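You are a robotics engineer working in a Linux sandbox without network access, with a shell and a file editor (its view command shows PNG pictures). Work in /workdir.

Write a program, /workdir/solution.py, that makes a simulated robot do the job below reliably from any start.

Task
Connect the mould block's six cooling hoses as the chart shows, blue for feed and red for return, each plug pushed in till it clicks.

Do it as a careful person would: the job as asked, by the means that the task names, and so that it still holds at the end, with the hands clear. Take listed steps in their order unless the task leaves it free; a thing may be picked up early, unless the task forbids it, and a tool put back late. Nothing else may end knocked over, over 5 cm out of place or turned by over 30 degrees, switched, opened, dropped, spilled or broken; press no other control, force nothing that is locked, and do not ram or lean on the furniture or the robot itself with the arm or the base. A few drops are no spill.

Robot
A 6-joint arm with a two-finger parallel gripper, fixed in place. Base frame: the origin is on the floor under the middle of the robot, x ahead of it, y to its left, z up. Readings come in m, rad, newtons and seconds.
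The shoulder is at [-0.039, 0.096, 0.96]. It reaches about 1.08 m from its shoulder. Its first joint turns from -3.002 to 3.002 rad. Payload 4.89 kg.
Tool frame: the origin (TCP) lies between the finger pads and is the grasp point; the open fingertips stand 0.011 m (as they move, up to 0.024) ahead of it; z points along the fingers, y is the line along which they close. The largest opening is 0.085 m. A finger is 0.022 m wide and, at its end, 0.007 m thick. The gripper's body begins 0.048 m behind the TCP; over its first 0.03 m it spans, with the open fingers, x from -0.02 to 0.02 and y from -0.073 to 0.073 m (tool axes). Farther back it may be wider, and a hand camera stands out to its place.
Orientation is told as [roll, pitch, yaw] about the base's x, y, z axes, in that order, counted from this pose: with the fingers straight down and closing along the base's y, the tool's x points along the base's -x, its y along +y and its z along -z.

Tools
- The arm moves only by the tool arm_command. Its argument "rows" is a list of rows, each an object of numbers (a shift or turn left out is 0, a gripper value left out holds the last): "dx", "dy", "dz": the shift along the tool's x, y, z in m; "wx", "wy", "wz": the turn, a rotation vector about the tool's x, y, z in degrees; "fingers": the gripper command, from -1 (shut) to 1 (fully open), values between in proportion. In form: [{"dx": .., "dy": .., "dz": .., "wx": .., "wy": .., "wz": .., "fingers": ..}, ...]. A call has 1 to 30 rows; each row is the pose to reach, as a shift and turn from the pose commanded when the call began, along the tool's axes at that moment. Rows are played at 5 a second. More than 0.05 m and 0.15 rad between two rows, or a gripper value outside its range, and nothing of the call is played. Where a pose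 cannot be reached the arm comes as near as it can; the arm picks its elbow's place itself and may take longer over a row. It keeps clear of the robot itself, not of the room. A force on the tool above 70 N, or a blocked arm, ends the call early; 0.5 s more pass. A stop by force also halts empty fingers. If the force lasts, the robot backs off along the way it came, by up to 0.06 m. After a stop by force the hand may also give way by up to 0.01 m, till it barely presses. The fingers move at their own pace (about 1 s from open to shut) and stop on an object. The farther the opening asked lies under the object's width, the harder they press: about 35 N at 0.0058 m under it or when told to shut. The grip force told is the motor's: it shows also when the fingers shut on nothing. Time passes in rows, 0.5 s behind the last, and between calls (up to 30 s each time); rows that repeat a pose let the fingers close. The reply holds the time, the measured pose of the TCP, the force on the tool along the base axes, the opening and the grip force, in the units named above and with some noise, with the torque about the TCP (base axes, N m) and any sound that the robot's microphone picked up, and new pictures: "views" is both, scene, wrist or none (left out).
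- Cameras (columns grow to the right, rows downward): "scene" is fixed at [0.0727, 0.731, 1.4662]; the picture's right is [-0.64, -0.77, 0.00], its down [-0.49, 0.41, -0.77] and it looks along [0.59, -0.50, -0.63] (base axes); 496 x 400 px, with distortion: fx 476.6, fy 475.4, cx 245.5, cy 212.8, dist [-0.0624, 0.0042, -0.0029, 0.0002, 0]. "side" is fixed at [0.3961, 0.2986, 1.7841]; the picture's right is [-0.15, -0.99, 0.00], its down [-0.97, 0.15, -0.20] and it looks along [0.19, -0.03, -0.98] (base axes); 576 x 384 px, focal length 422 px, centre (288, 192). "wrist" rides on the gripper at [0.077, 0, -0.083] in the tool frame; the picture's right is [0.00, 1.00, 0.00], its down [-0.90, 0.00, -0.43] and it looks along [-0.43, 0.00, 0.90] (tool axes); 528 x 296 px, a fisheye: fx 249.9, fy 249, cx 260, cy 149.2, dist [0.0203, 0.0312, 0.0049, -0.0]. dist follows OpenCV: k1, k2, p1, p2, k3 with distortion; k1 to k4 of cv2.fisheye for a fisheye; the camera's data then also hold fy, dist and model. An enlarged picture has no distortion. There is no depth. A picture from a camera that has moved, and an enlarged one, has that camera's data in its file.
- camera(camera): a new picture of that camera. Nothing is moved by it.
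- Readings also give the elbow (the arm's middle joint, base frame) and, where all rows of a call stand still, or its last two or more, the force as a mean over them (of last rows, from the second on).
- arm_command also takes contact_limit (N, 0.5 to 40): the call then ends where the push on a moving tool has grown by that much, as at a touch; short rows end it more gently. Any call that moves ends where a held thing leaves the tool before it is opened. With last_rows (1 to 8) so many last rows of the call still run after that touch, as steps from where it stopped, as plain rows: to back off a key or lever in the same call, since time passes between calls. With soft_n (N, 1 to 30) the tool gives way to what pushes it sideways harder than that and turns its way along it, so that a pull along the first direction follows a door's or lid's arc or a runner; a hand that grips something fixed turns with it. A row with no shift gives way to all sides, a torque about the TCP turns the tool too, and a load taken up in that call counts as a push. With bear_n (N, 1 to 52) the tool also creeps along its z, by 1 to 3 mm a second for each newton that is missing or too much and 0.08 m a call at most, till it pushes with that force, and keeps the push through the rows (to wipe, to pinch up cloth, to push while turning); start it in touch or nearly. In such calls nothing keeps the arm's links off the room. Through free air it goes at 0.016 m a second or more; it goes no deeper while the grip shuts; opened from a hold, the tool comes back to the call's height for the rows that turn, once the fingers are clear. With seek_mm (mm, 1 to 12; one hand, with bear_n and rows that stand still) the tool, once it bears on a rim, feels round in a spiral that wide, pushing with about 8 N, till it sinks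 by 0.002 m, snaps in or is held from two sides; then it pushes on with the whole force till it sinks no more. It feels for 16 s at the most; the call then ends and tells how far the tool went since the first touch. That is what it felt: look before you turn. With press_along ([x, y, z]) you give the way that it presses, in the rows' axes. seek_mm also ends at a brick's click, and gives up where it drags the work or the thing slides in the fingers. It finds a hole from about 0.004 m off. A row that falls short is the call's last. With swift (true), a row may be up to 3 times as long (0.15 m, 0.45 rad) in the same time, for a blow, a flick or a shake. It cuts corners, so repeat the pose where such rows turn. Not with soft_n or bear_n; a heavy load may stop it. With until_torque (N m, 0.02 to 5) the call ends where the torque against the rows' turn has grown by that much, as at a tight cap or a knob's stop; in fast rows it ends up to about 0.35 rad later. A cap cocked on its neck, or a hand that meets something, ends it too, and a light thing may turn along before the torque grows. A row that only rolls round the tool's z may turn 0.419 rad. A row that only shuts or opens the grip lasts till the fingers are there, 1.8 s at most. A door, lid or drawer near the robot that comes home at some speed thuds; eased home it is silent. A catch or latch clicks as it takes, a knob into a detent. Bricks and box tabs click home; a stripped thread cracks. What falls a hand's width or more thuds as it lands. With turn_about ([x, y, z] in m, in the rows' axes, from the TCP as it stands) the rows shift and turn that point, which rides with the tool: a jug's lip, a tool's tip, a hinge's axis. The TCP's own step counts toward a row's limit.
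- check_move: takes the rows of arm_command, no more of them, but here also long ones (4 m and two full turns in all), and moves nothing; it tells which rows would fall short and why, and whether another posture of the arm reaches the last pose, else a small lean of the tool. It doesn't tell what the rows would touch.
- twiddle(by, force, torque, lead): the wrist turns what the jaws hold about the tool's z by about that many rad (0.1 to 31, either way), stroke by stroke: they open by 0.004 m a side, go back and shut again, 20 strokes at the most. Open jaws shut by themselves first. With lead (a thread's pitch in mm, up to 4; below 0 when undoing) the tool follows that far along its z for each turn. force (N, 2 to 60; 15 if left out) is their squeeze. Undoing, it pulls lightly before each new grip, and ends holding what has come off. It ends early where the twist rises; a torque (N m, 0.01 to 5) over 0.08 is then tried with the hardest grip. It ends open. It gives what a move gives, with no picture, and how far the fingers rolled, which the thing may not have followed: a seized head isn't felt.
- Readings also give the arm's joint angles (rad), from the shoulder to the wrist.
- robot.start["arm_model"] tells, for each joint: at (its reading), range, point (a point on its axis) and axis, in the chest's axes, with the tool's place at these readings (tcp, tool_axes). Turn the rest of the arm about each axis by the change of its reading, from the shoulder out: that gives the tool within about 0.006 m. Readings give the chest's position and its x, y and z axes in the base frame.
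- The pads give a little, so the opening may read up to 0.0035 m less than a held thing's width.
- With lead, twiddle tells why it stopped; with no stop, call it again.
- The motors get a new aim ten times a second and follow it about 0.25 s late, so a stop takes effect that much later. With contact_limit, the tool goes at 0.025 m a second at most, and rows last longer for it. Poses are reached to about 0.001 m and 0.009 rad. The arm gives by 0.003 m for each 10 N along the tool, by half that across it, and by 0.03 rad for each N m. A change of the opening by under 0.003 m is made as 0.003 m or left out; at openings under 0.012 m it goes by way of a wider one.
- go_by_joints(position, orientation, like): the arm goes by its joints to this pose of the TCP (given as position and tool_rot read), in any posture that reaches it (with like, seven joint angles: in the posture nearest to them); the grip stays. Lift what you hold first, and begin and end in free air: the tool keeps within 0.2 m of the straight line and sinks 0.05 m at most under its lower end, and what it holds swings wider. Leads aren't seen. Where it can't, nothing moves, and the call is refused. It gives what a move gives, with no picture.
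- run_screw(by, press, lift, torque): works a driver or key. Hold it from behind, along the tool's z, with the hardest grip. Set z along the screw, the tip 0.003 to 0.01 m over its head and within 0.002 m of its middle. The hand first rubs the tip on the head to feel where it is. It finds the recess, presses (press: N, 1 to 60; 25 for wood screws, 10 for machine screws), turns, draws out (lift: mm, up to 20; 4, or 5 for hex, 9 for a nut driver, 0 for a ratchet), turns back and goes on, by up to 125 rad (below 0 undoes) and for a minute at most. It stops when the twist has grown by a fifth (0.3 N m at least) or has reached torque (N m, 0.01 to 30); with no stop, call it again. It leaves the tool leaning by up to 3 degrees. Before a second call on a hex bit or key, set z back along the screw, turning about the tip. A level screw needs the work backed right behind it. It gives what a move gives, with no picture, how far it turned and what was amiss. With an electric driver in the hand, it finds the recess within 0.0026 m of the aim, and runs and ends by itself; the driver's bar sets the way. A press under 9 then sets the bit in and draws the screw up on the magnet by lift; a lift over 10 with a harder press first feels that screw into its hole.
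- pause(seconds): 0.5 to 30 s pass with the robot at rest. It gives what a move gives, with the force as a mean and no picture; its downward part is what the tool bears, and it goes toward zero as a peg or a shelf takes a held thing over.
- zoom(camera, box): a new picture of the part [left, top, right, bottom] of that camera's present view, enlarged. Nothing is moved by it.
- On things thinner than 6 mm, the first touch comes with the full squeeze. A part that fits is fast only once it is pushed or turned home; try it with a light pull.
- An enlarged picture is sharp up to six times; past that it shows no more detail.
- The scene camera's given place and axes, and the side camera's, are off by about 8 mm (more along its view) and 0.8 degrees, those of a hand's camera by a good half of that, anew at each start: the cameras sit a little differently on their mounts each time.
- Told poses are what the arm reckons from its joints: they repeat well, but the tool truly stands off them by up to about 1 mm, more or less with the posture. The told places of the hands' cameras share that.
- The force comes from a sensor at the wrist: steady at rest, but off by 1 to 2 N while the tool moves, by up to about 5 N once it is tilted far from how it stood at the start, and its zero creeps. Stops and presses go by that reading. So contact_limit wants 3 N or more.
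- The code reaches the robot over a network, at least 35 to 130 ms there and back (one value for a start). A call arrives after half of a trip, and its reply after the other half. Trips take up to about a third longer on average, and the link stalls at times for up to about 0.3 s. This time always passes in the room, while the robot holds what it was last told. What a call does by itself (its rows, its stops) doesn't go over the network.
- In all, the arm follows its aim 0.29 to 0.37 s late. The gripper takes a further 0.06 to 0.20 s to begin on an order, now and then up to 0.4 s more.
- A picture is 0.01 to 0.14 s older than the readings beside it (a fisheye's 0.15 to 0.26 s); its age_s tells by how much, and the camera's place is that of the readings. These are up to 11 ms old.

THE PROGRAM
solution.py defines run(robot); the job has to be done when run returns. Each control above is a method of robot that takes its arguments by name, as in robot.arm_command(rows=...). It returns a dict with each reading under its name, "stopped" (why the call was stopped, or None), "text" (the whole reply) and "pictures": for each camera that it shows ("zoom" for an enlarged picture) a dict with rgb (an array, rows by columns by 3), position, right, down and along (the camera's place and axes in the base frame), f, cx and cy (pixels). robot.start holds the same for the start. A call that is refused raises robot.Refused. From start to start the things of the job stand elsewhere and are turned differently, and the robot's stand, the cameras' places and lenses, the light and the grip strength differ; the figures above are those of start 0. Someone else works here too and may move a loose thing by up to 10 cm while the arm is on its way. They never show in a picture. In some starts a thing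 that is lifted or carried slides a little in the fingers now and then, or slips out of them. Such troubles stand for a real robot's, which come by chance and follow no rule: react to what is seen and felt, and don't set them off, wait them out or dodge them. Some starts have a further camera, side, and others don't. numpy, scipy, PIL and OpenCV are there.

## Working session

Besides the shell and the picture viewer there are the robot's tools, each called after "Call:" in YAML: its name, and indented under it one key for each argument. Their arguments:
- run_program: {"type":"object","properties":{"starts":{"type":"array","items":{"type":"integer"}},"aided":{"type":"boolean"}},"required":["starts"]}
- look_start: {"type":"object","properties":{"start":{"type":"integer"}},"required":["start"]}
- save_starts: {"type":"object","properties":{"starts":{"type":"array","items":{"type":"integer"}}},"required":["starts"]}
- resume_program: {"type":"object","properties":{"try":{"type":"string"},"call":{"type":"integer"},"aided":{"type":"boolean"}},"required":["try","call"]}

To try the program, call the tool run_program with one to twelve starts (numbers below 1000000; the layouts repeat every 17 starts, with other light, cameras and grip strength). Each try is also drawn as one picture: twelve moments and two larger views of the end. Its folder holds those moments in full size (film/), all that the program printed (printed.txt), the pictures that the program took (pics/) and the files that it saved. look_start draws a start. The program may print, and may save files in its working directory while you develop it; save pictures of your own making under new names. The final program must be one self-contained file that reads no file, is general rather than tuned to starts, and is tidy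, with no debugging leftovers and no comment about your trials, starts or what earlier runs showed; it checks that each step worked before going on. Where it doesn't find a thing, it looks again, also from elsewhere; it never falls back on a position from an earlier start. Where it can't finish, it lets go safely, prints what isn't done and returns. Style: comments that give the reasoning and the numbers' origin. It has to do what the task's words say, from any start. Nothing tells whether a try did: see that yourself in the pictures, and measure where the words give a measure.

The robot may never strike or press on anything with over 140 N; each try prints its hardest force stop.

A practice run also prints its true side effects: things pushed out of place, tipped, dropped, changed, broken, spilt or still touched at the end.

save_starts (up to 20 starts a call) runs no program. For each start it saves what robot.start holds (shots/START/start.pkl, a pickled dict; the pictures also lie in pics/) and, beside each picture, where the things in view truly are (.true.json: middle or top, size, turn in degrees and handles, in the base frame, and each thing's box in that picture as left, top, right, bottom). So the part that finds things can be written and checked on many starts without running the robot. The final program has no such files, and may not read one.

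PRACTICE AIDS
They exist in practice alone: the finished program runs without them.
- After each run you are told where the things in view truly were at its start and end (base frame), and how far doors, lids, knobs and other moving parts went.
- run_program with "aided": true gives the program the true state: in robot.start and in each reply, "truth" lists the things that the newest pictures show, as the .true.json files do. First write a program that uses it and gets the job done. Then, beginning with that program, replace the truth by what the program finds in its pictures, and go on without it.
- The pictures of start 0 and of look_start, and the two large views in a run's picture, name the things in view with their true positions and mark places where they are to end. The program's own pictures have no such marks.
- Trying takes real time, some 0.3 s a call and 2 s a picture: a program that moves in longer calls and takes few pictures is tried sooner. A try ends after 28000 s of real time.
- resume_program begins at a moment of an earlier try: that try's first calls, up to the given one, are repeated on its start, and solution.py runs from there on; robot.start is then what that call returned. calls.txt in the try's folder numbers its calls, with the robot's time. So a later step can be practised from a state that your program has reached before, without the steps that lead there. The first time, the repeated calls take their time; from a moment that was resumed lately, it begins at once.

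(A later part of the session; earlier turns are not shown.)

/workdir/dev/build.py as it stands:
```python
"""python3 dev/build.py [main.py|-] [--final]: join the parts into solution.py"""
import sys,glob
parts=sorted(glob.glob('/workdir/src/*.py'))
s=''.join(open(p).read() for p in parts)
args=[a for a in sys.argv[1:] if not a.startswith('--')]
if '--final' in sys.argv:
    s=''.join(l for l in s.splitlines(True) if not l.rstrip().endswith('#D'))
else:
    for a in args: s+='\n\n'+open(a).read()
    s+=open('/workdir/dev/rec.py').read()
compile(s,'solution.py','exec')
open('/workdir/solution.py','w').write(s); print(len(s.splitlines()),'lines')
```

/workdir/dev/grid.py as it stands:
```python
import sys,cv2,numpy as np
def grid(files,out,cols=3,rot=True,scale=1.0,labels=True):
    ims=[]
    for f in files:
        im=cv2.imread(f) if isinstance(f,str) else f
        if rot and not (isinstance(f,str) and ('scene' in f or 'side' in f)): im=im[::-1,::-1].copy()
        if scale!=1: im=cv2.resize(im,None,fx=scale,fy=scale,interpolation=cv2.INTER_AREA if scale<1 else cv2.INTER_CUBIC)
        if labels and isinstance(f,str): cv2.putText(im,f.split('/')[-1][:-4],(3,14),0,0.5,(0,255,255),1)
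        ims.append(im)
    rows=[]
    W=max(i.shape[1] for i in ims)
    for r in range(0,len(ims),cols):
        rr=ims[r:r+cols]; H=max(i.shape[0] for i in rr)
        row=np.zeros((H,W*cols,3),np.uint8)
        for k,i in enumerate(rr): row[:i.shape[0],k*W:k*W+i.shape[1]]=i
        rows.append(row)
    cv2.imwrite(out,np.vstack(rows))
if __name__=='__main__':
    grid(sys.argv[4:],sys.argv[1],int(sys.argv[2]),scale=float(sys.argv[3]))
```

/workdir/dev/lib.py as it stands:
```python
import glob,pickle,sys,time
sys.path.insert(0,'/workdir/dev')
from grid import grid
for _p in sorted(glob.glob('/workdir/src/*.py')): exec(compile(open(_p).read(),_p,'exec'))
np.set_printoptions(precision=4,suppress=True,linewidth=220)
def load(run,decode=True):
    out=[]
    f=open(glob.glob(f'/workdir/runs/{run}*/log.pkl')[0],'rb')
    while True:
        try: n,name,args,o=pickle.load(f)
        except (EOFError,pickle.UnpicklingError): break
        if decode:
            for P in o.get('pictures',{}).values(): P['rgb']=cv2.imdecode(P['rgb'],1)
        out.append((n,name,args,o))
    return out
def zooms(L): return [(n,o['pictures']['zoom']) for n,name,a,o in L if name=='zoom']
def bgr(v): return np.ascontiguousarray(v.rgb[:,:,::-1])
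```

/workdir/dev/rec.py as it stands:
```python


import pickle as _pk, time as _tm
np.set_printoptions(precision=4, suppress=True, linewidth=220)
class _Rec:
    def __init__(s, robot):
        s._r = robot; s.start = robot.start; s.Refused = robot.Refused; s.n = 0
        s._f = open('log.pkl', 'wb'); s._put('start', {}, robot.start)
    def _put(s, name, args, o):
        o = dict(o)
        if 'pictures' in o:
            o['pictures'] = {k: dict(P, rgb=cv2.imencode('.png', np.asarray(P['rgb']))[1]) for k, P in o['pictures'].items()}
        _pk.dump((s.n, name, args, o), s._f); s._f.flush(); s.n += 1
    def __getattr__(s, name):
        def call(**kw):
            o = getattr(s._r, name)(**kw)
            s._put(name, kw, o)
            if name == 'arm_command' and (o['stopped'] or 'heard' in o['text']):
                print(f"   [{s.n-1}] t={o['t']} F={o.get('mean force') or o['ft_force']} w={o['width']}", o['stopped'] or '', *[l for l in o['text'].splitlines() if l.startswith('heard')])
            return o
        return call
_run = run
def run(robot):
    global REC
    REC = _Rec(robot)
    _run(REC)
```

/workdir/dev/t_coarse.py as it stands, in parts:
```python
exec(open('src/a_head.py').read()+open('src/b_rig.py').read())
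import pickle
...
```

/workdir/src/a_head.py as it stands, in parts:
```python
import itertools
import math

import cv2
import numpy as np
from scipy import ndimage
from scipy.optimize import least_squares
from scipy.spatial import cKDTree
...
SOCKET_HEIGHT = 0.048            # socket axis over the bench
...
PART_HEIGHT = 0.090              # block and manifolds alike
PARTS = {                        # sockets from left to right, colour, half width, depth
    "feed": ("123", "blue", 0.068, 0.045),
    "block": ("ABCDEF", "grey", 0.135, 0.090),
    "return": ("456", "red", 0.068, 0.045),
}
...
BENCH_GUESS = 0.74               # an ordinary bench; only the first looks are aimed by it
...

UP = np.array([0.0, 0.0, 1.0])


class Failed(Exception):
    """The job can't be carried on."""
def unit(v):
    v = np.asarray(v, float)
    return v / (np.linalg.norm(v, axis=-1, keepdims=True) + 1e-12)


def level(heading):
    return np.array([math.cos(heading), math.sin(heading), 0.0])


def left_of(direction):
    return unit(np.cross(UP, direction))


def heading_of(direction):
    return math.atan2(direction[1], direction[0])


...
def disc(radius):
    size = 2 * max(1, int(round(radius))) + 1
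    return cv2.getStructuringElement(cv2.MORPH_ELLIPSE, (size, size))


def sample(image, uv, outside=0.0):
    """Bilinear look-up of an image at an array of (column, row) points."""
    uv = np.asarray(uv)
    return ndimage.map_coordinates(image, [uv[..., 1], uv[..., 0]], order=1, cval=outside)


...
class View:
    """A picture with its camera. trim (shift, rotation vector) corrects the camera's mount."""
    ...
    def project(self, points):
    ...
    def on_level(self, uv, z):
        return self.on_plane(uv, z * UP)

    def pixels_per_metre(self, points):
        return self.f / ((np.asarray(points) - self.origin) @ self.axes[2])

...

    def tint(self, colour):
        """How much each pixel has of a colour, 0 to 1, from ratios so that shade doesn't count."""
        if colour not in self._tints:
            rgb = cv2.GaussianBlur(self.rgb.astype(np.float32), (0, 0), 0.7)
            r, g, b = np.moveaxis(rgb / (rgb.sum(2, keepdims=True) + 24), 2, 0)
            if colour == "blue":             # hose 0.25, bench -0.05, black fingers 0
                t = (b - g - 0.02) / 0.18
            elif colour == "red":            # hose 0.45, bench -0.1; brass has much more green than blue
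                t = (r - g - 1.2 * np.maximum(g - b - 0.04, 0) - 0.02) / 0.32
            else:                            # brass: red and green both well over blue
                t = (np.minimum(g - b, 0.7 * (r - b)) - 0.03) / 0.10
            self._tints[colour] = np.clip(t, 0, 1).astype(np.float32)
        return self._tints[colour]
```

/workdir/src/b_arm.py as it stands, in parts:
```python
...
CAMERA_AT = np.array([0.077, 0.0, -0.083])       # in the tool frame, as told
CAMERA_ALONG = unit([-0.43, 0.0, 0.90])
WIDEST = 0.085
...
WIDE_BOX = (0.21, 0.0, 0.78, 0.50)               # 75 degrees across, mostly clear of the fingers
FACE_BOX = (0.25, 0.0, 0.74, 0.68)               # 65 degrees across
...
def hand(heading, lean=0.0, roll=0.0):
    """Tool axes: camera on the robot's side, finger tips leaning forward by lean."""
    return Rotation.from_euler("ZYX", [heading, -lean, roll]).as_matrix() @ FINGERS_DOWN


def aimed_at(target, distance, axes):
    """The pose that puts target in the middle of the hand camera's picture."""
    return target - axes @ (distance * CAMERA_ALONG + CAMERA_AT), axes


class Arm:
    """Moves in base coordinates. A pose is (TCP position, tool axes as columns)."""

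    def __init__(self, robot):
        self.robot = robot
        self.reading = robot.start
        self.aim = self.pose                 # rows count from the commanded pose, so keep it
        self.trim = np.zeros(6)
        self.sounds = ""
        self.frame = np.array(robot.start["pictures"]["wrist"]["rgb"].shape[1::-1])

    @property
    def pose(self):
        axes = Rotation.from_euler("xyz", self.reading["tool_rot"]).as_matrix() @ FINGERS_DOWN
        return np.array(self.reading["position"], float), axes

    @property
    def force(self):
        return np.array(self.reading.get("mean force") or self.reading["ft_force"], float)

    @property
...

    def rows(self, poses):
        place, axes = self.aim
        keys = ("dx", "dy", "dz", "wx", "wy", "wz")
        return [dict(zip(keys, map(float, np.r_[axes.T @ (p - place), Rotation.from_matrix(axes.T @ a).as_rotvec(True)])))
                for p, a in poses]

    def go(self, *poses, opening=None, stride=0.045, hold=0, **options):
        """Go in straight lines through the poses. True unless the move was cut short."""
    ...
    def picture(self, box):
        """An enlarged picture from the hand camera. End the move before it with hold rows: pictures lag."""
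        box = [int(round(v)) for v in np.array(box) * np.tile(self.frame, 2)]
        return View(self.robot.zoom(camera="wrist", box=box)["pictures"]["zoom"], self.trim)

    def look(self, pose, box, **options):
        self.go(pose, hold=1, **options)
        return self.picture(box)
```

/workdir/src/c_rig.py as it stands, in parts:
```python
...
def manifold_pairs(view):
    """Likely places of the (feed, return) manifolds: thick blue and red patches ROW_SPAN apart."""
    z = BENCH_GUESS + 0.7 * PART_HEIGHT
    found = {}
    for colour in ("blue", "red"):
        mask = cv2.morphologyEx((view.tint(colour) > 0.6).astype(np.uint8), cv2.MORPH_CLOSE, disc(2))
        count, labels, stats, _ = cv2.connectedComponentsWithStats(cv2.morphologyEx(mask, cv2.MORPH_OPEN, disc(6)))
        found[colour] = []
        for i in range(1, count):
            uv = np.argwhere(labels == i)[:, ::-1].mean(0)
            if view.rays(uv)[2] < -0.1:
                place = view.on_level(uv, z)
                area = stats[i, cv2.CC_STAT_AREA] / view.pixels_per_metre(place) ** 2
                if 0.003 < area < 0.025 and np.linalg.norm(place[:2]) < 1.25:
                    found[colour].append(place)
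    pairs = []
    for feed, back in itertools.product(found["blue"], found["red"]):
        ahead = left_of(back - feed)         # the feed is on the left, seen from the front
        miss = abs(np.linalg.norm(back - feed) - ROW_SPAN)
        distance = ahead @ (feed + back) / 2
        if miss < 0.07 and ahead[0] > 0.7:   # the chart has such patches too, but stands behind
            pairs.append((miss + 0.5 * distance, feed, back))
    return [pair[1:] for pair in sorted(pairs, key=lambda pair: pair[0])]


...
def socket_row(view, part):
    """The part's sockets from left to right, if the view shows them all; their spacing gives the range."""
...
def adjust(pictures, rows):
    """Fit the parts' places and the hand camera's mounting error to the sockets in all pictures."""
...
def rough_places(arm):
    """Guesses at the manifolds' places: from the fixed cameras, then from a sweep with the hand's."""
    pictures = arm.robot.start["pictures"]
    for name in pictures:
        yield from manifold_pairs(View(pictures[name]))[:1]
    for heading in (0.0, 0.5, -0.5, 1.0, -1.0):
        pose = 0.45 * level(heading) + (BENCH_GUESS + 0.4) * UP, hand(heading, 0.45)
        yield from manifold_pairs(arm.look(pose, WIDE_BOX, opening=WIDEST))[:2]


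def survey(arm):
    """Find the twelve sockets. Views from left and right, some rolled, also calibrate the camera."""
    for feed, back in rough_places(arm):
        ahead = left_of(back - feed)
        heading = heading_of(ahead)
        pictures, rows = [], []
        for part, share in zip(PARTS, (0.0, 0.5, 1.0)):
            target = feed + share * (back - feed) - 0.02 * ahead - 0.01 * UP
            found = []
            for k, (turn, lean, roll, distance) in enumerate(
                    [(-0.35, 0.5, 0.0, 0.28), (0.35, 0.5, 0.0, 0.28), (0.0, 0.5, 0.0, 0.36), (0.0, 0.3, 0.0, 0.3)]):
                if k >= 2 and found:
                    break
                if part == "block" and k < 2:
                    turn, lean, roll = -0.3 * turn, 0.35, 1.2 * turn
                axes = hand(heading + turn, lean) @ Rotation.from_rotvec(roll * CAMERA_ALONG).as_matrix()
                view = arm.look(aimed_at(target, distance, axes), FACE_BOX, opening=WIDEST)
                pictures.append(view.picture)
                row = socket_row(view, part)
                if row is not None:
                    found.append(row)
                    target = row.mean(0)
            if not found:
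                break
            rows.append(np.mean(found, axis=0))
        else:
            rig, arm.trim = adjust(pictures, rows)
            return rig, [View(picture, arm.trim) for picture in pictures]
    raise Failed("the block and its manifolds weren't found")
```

View /workdir/view/g.png

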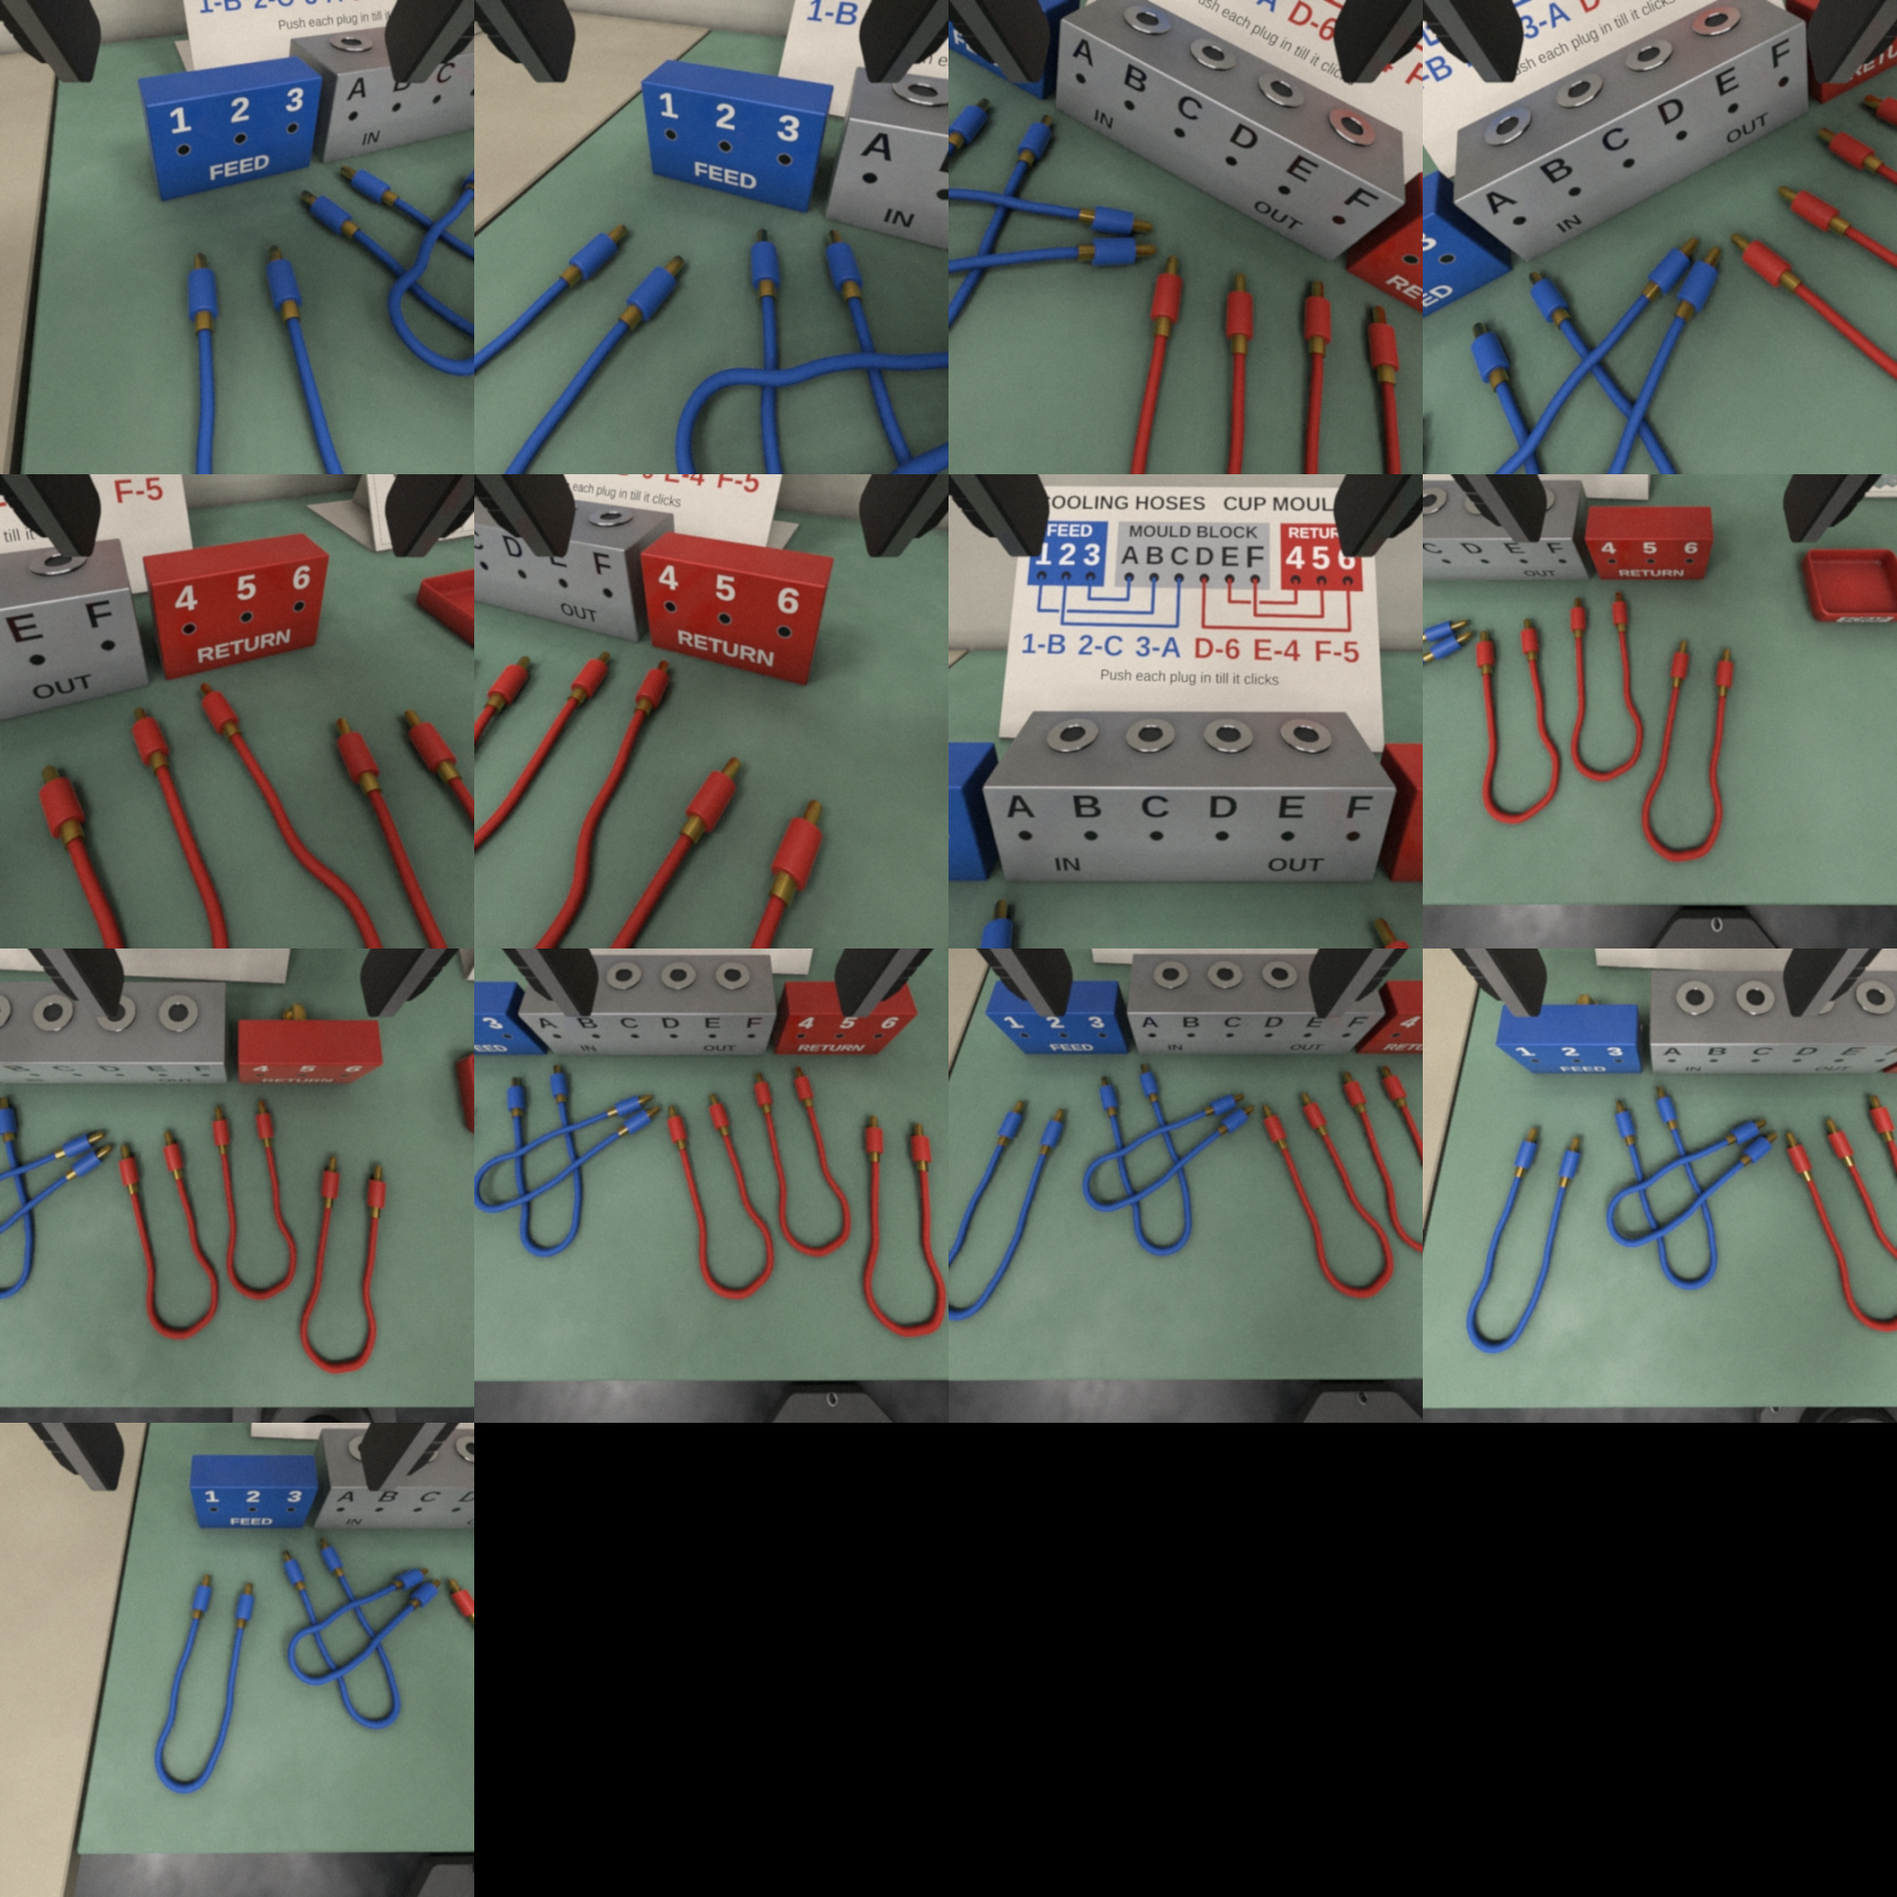

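```bash
cd /workdir; python3 - <<'E'
s=open('src/b_arm.py').read()
s=s.replace('''        self.frame = np.array(robot.start["pictures"]["wrist"]["rgb"].shape[1::-1])
''','''        self.frame = np.array(robot.start["pictures"]["wrist"]["rgb"].shape[1::-1])
        # The arm's lengths, from its model: three parallel joints between a turning base and an offset wrist.
        model = robot.start["arm_model"]
        point, axis, tcp = (np.array(model[k], float) for k in ("point", "axis", "tcp"))
        wrist = point[6] + axis[6] * ((point[5] - point[6]) @ axis[6])
        self.base = np.array(robot.start["chest position"]) + point[0]
        self.span = sum(np.linalg.norm(np.cross(point[j] - point[i], axis[1])) for i, j in ((1, 3), (3, 4)))
        self.offset = (wrist - point[0]) @ axis[1]
        self.knuckle = np.linalg.norm(np.cross(wrist - point[4], axis[1]))
        self.hand_length = np.linalg.norm(tcp - wrist)
''')
s=s.replace('''    def rows(self, poses):''','''    def spare(self, pose):
        """How much further upper arm and forearm could stretch at this pose (m); below 0 it is out of reach."""
        wrist = pose[0] - self.hand_length * pose[1][:, 2] - self.base
        radius = max(np.linalg.norm(wrist[:2]), self.offset + 1e-3)
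        across = left_of(level(heading_of(wrist) - math.asin(self.offset / radius)))
        return self.span - np.linalg.norm(wrist - self.offset * across + self.knuckle * unit(np.cross(across, pose[1][:, 2])))

    def rows(self, poses):''')
open('src/b_arm.py','w').write(s)
E
python3 - <<'E'
exec(open('/workdir/dev/lib.py').read())
class R: pass
for s in range(17):
    d=pickle.load(open(f'/workdir/shots/{s}/start.pkl','rb'))
    r=R(); r.start=d; arm=Arm(r)
    f,b=manifold_pairs(View(d['pictures']['scene']))[0]
    s1=np.r_[f[0]-0.02,f[1]+0.045,0.788]
    if s==0: s1=np.array([0.7544,0.5149,0.7906])
    if s==7: s1=np.array([0.808,0.6148,0.7886])
    out=[]
    for lean,dz,o in ((0.26,0.017,0.01),(0.0,0.017,0.01),(0.26,-0.022,0.03),(0,-0.022,0.03),(0.26,0.1,0.03),(0.26,0.2,0.03),(0.26,0.26,-0.04),(0.0,0.26,0.0),(0.5,0.2,0.0)):
        out.append(arm.spare((s1-o*level(0)+dz*UP,hand(0,lean))))
    print(s,s1.round(2),np.round(out,3),np.round([arm.span,arm.offset,arm.knuckle,arm.hand_length,*arm.base],3))
E
```

```text
0 [0.75 0.51 0.79] [ 0.116  0.066  0.133  0.085  0.119  0.092  0.019 -0.007  0.116] [ 0.817  0.134  0.1    0.242  0.06  -0.     0.96 ]
1 [0.9  0.42 0.79] [ 0.05  -0.005  0.07   0.016  0.057  0.033 -0.045 -0.073  0.057] [0.817 0.134 0.1   0.242 0.06  0.    0.96 ]
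2 [0.91 0.47 0.79] [ 0.01  -0.044  0.029 -0.024  0.017 -0.006 -0.083 -0.109  0.017] [ 0.817  0.134  0.1    0.242  0.06  -0.     0.96 ]
3 [0.86 0.46 0.79] [ 0.063  0.009  0.082  0.03   0.069  0.044 -0.032 -0.059  0.068] [0.817 0.134 0.1   0.242 0.06  0.    0.96 ]
4 [0.86 0.51 0.79] [ 0.036 -0.016  0.054  0.004  0.042  0.018 -0.057 -0.083  0.041] [0.817 0.134 0.1   0.242 0.06  0.    0.96 ]
5 [0.78 0.44 0.79] [0.139 0.086 0.158 0.107 0.144 0.116 0.04  0.012 0.141] [0.817 0.134 0.1   0.242 0.06  0.    0.96 ]
6 [0.74 0.61 0.79] [ 0.06   0.015  0.077  0.033  0.064  0.039 -0.029 -0.053  0.06 ] [0.817 0.134 0.1   0.242 0.06  0.    0.96 ]
7 [0.81 0.61 0.79] [ 0.009 -0.039  0.026 -0.02   0.013 -0.01  -0.079 -0.103  0.012] [0.817 0.134 0.1   0.242 0.06  0.    0.96 ]
8 [0.85 0.47 0.79] [ 0.062  0.009  0.081  0.029  0.068  0.043 -0.033 -0.06   0.067] [0.817 0.134 0.1   0.242 0.06  0.    0.96 ]
9 [0.74 0.41 0.79] [0.19  0.136 0.209 0.157 0.193 0.164 0.086 0.058 0.189] [0.817 0.134 0.1   0.242 0.06  0.    0.96 ]
10 [0.85 0.48 0.79] [ 0.059  0.006  0.078  0.026  0.065  0.04  -0.036 -0.062  0.064] [0.817 0.134 0.1   0.242 0.06  0.    0.96 ]Traceback (most recent call last):
  File "<stdin>", line 6, in <module>
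IndexError: list index out of range
```

```bash
cd /workdir; python3 - <<'E'
exec(open('/workdir/dev/lib.py').read())
for s in range(17):
    d=pickle.load(open(f'/workdir/shots/{s}/start.pkl','rb'))
    view=View(d['pictures']['scene'])
    z = BENCH_GUESS + 0.7 * PART_HEIGHT
    print(s,len(manifold_pairs(view)),[round(np.linalg.norm(a-b),3) for a,b in manifold_pairs(view)],end=' ')
    for colour in ("blue", "red"):
        mask = cv2.morphologyEx((view.tint(colour) > 0.6).astype(np.uint8), cv2.MORPH_CLOSE, disc(2))
        count, labels, stats, _ = cv2.connectedComponentsWithStats(cv2.morphologyEx(mask, cv2.MORPH_OPEN, disc(6)))
        for i in range(1, count):
            uv = np.argwhere(labels == i)[:, ::-1].mean(0)
            place = view.on_level(uv, z)
            area = stats[i, cv2.CC_STAT_AREA] / view.pixels_per_metre(place) ** 2
            if area>0.001: print(colour[0],place[:2].round(2),round(area,4),end='; ')
    print()
E
```

```text
0 1 [np.float64(0.422)] b [1.22 0.39] 0.0014; b [1.1  0.45] 0.0021; b [0.75 0.48] 0.0114; r [ 0.7  -0.14] 0.0052; r [0.76 0.06] 0.0091; 
1 1 [np.float64(0.454)] b [1.3 0.1] 0.005; b [1.36 0.12] 0.0017; b [0.92 0.38] 0.0116; r [ 1.3  -0.22] 0.0013; r [ 0.87 -0.25] 0.0055; r [ 0.93 -0.08] 0.0067; 
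2 1 [np.float64(0.447)] b [1.26 0.36] 0.0026; b [0.93 0.43] 0.009; r [ 0.89 -0.19] 0.0057; r [1.24 0.01] 0.0024; r [ 0.94 -0.02] 0.0057; 
3 1 [np.float64(0.466)] b [1.23 0.24] 0.0027; b [0.88 0.42] 0.0096; r [ 0.82 -0.2 ] 0.005; r [ 0.88 -0.05] 0.0046; 
4 1 [np.float64(0.447)] b [1.33 0.52] 0.0028; b [1.26 0.46] 0.001; b [0.88 0.46] 0.0055; r [1.26 0.11] 0.0027; r [0.88 0.02] 0.0092; 
5 1 [np.float64(0.409)] b [1.23 0.34] 0.0025; b [0.8 0.4] 0.0108; r [ 0.73 -0.19] 0.0043; r [ 0.8  -0.01] 0.0077; 
6 1 [np.float64(0.437)] b [1.17 0.66] 0.0039; b [0.76 0.57] 0.008; r [1.11 0.27] 0.0027; r [0.76 0.13] 0.0101; r [ 0.71 -0.08] 0.0023; 
7 1 [np.float64(0.428)] b [1.4 0.4] 0.001; b [1.26 0.4 ] 0.004; b [0.81 0.58] 0.011; r [ 0.74 -0.02] 0.0044; r [0.81 0.15] 0.0075; 
8 1 [np.float64(0.446)] b [1.17 0.3 ] 0.0027; b [0.87 0.43] 0.0094; r [ 0.82 -0.21] 0.0068; r [ 1.17 -0.05] 0.0026; r [ 0.88 -0.02] 0.0072; 
9 1 [np.float64(0.426)] b [1.08 0.2 ] 0.0017; b [0.76 0.37] 0.0093; r [ 0.7  -0.24] 0.0056; r [ 0.76 -0.06] 0.0064; 
10 1 [np.float64(0.447)] b [1.17 0.29] 0.0027; b [0.87 0.43] 0.0104; r [ 1.2  -0.07] 0.0019; r [ 0.83 -0.2 ] 0.006; r [ 0.88 -0.02] 0.0065; 
11 0 [] b [1.46 1.05] 0.0057; b [0.79 0.48] 0.003; r [1.39 0.49] 0.0047; r [0.78 0.02] 0.0084; r [ 0.71 -0.22] 0.003; 
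12 1 [np.float64(0.456)] b [1.2  0.32] 0.0034; b [0.82 0.47] 0.0118; r [ 1.23 -0.06] 0.0019; r [ 0.76 -0.15] 0.0049; r [0.82 0.01] 0.0071; 
13 1 [np.float64(0.458)] b [1.12 0.28] 0.003; b [0.72 0.44] 0.0113; r [ 0.66 -0.19] 0.0051; r [ 0.73 -0.02] 0.0071; 
14 1 [np.float64(0.424)] b [1.16 0.45] 0.0028; b [0.84 0.48] 0.0101; r [ 0.78 -0.15] 0.0062; r [0.83 0.06] 0.0087; 
15 1 [np.float64(0.451)] b [1.2  0.56] 0.0025; b [0.83 0.57] 0.0106; r [ 0.78 -0.06] 0.0054; r [1.19 0.19] 0.0021; r [0.84 0.12] 0.0067; 
16 1 [np.float64(0.427)] b [1.14 0.67] 0.0034; b [0.77 0.57] 0.0086; r [1.1  0.33] 0.001; r [0.77 0.14] 0.0086; r [ 0.71 -0.1 ] 0.008; 
```

```bash
cd /workdir; python3 - <<'E'
s=open('src/c_rig.py').read()
s=s.replace("if 0.003 < area < 0.025 and np.linalg.norm(place[:2]) < 1.25:","if 0.002 < area < 0.025 and np.linalg.norm(place[:2]) < 1.1:").replace("if miss < 0.07 and","if miss < 0.06 and")
a=s.index("def survey(arm):")
s=s[:a]+'''def survey(arm):
    """Find the twelve sockets. The views differ in turn, lean and roll, which also calibrates the camera."""
    from_both_sides = [(-0.4, 0.55, 0.0, 0.27), (0.4, 0.55, 0.0, 0.27)]
    rolled = [(0.0, 0.3, -0.6, 0.29), (0.0, 0.85, 0.0, 0.27), (0.0, 0.3, 0.6, 0.29)]
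    further = [(0.0, 0.5, 0.0, 0.36), (0.2, 0.35, 0.0, 0.32)]
    for feed, back in rough_places(arm):
        ahead = left_of(back - feed)
        pictures, rows = [], []
        for part, share in zip(PARTS, (0.0, 0.5, 1.0)):
            target = feed + share * (back - feed) - 0.02 * ahead - 0.01 * UP
            stations = rolled if part == "block" else from_both_sides
            found = []
            for k, (turn, lean, roll, distance) in enumerate(stations + further):
                if k >= len(stations) and found:
                    break
                view = arm.look(target, distance, FACE_BOX, heading_of(ahead) + turn, lean, spin=roll)
                pictures.append(view.picture)
                row = socket_row(view, part)
                if row is not None:
                    found.append(row)
                    target = row.mean(0)
            if not found:
                break
            rows.append(np.mean(found, axis=0))
        else:
            rig, arm.trim = adjust(pictures, rows)
            return rig, [View(picture, arm.trim) for picture in pictures]
    raise Failed("the block and its manifolds weren't found")


# ---------------------------------------------------------------- the chart

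def glyphs(ink):
    """Cut a line of text (ink 0 to 1) into its letters and digits, at one size; hyphens drop out."""
    lines = np.nonzero((ink > 0.5).any(1))[0]
    if len(lines) < 8:
        return []
    ink = ink[lines[0]:lines[-1] + 1]
    height = np.linspace(0, 1, len(ink))
    inked = (ink[(height < 0.42) | (height > 0.82)] > 0.5).any(0)       # a hyphen lies between
    cuts = [cut for cut, in ndimage.find_objects(ndimage.label(inked)[0]) if cut.stop - cut.start > 0.25 * len(ink)]
    shapes = [cv2.GaussianBlur(cv2.resize(ink[:, cut], (20, 24), interpolation=cv2.INTER_AREA), (0, 0), 1) for cut in cuts]
    return [unit((shape - shape.mean()).ravel()) for shape in shapes]


def socket_label(rig, views, name):
    """The letter or digit printed over a socket."""
    middle = rig.sockets[name] + 0.023 * UP
    view = max(views, key=lambda v: unit(middle - v.origin) @ (v.axes[2] + 0.15 * rig.inward[name]))
    patch = view.flat(view.rgb[..., 1].astype(np.float32), middle, -left_of(rig.inward[name]), -UP, (0.036, 0.03), 0.0005)
    contrast = abs(patch - np.median(patch))
    found = glyphs(np.clip(contrast / np.percentile(contrast, 93), 0, 1))
    return found[0] if len(found) == 1 else np.zeros(20 * 24)


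def chart_links(rig, view, labels):
    """Read the chart's line of pairs ("1-B"), matching its signs to the labels on the parts."""
    middle = rig.middle + 0.14 * rig.ahead + 0.10 * UP
    down = -unit(UP + 0.35 * rig.ahead)      # the chart leans back by about 20 degrees
    ink = {c: view.flat(view.tint(c), middle, -rig.left, down, (0.44, 0.30), 0.0005) for c in ("blue", "red")}
    _, _, stats, _ = cv2.connectedComponentsWithStats((np.maximum(*ink.values()) > 0.5).astype(np.uint8))
    x, y, w, h, area = stats[1:].T.astype(float)
    signs = np.c_[x + w / 2, y + h / 2, h][(h > 20) & (h < 70) & (w < 2.6 * h) & (area > 0.25 * w * h)]
    line = signs[:0]
    for a, b in itertools.combinations(signs, 2):
        if abs(b[0] - a[0]) > 5 * abs(b[1] - a[1]):
            off = signs[:, 1] - a[1] - (signs[:, 0] - a[0]) * (b[1] - a[1]) / (b[0] - a[0])
            along = signs[(abs(off) < 0.2 * a[2]) & (abs(signs[:, 2] / a[2] - 1) < 0.2)]
            line = max(line, along, key=len)
    if len(line) < 6:
        return None
    columns = np.arange(max(line[:, 0].min() - 1.3 * line[0, 2], 0), line[:, 0].max() + 1.3 * line[0, 2])
    middles, heights = (np.polyval(np.polyfit(line[:, 0], line[:, k], 1), columns) for k in (1, 2))
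    rows = middles + np.linspace(-0.62, 0.62, 50)[:, None] * heights
    strip = np.stack(np.broadcast_arrays(columns, rows), -1)
    read = [(colour, shape) for colour in ink for shape in glyphs(sample(ink[colour], strip))]
    if len(read) != len(labels):
        return None
    likeness = np.array([[shape @ label for label in labels.values()] for _, shape in read])
    which, names = linear_sum_assignment(likeness, maximize=True)
    links = [Link(read[k][0], *(list(labels)[n] for n in names[k:k + 2])) for k in range(0, len(read), 2)]
    colours = {name: colour for names, colour, *_ in PARTS.values() for name in names}
    sensible = all({colours[link.left], colours[link.right]} == {link.colour, "grey"} for link in links)
    if not sensible or likeness[which, names].min() < 0.55:
        return None
    return [Link(link.colour, *sorted(link[1:], key=list(labels).index)) for link in links]


def read_chart(arm, rig, views):
    labels = {name: socket_label(rig, views, name) for name in rig.sockets}
    for side, distance, lean in ((0.0, 0.38, 0.75), (0.04, 0.44, 0.7), (-0.04, 0.36, 0.6), (0.0, 0.5, 0.6)):
        target = rig.middle + 0.14 * rig.ahead + 0.11 * UP + side * rig.left
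        links = chart_links(rig, arm.look(target, distance, FACE_BOX, rig.heading, lean), labels)
        if links:
            return links
    raise Failed("the chart couldn't be read")
'''
s=s.replace('''        pose = 0.45 * level(heading) + (BENCH_GUESS + 0.4) * UP, hand(heading, 0.45)
        yield from manifold_pairs(arm.look(pose, WIDE_BOX, opening=WIDEST))[:2]
''','''        target = 0.95 * level(heading) + BENCH_GUESS * UP
        yield from manifold_pairs(arm.look(target, 0.7, WIDE_BOX, heading, 0.45))[:2]
''')
open('src/c_rig.py','w').write(s)

s=open('src/b_arm.py').read()
a=s.index("def aimed_at"); b=s.index("class Arm:")
s=s[:a]+s[b:]
a=s.index("    def look(self")
s=s[:a]+'''    def look(self, target, distance, box, heading, lean, roll=0.0, spin=0.0):
        """Picture target from a distance, leaning more than asked where the arm is too short."""
        for more in np.arange(0, 0.8, 0.05):
            axes = hand(heading, lean + more, roll) @ Rotation.from_rotvec(spin * CAMERA_ALONG).as_matrix()
            pose = target - axes @ (distance * CAMERA_ALONG + CAMERA_AT), axes
            if self.spare(pose) > 0.01:
                break
        self.go(pose, hold=3, opening=WIDEST)
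        return self.picture(box)
'''
open('src/b_arm.py','w').write(s)

s=open('src/a_head.py').read()
s=s.replace("import math\n","import math\nfrom collections import namedtuple\n").replace("import least_squares","import least_squares, linear_sum_assignment")
s=s.replace('''UP = np.array([0.0, 0.0, 1.0])
''','''UP = np.array([0.0, 0.0, 1.0])

Link = namedtuple("Link", "colour left right")   # one hose of the chart and its two sockets
''')
s=s.replace('''    def tint(self, colour):''','''    def flat(self, image, middle, right, down, size, step):
        """An image of this view laid onto a rectangle in space, step metres to the pixel."""
        across, along = (np.arange(-length / 2, length / 2, step) for length in size)
        uv = self.project(middle + across[None, :, None] * right + along[:, None, None] * down)
        return cv2.remap(image, uv.astype(np.float32), None, cv2.INTER_LINEAR)

    def tint(self, colour):''')
open('src/a_head.py','w').write(s)
E
cat > dev/m1.py <<'E'
def run(robot):
    arm=Arm(robot)
    rig,views=survey(arm)
    print('trim',arm.trim,'bench',round(rig.bench,4),np.array(list(rig.headings.values())),rig.sockets['1'],rig.sockets['6'])
    pickle_=__import__('pickle'); pickle_.dump((list(rig.middles.values()),list(rig.headings.values()),arm.trim),open('rig.pkl','wb'))
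    try: print(' '.join(l.colour[0]+l.left+l.right for l in read_chart(arm,rig,views)))
    except Failed as e: print(e)
    for s in (-0.15,0.15):
        c=rig.middle+s*rig.left-0.03*rig.ahead-SOCKET_HEIGHT*UP
        for lean,roll in ((-0.15,0.25),(0.25,0.0),(-0.05,-0.22)):
            arm.look(c,0.39,WIDE_BOX,rig.heading,lean,roll)
    arm.go(hold=6,opening=0); print(arm.reading['finger_force'])
E
python3 dev/build.py dev/m1.py
```

```text
535 lines
```

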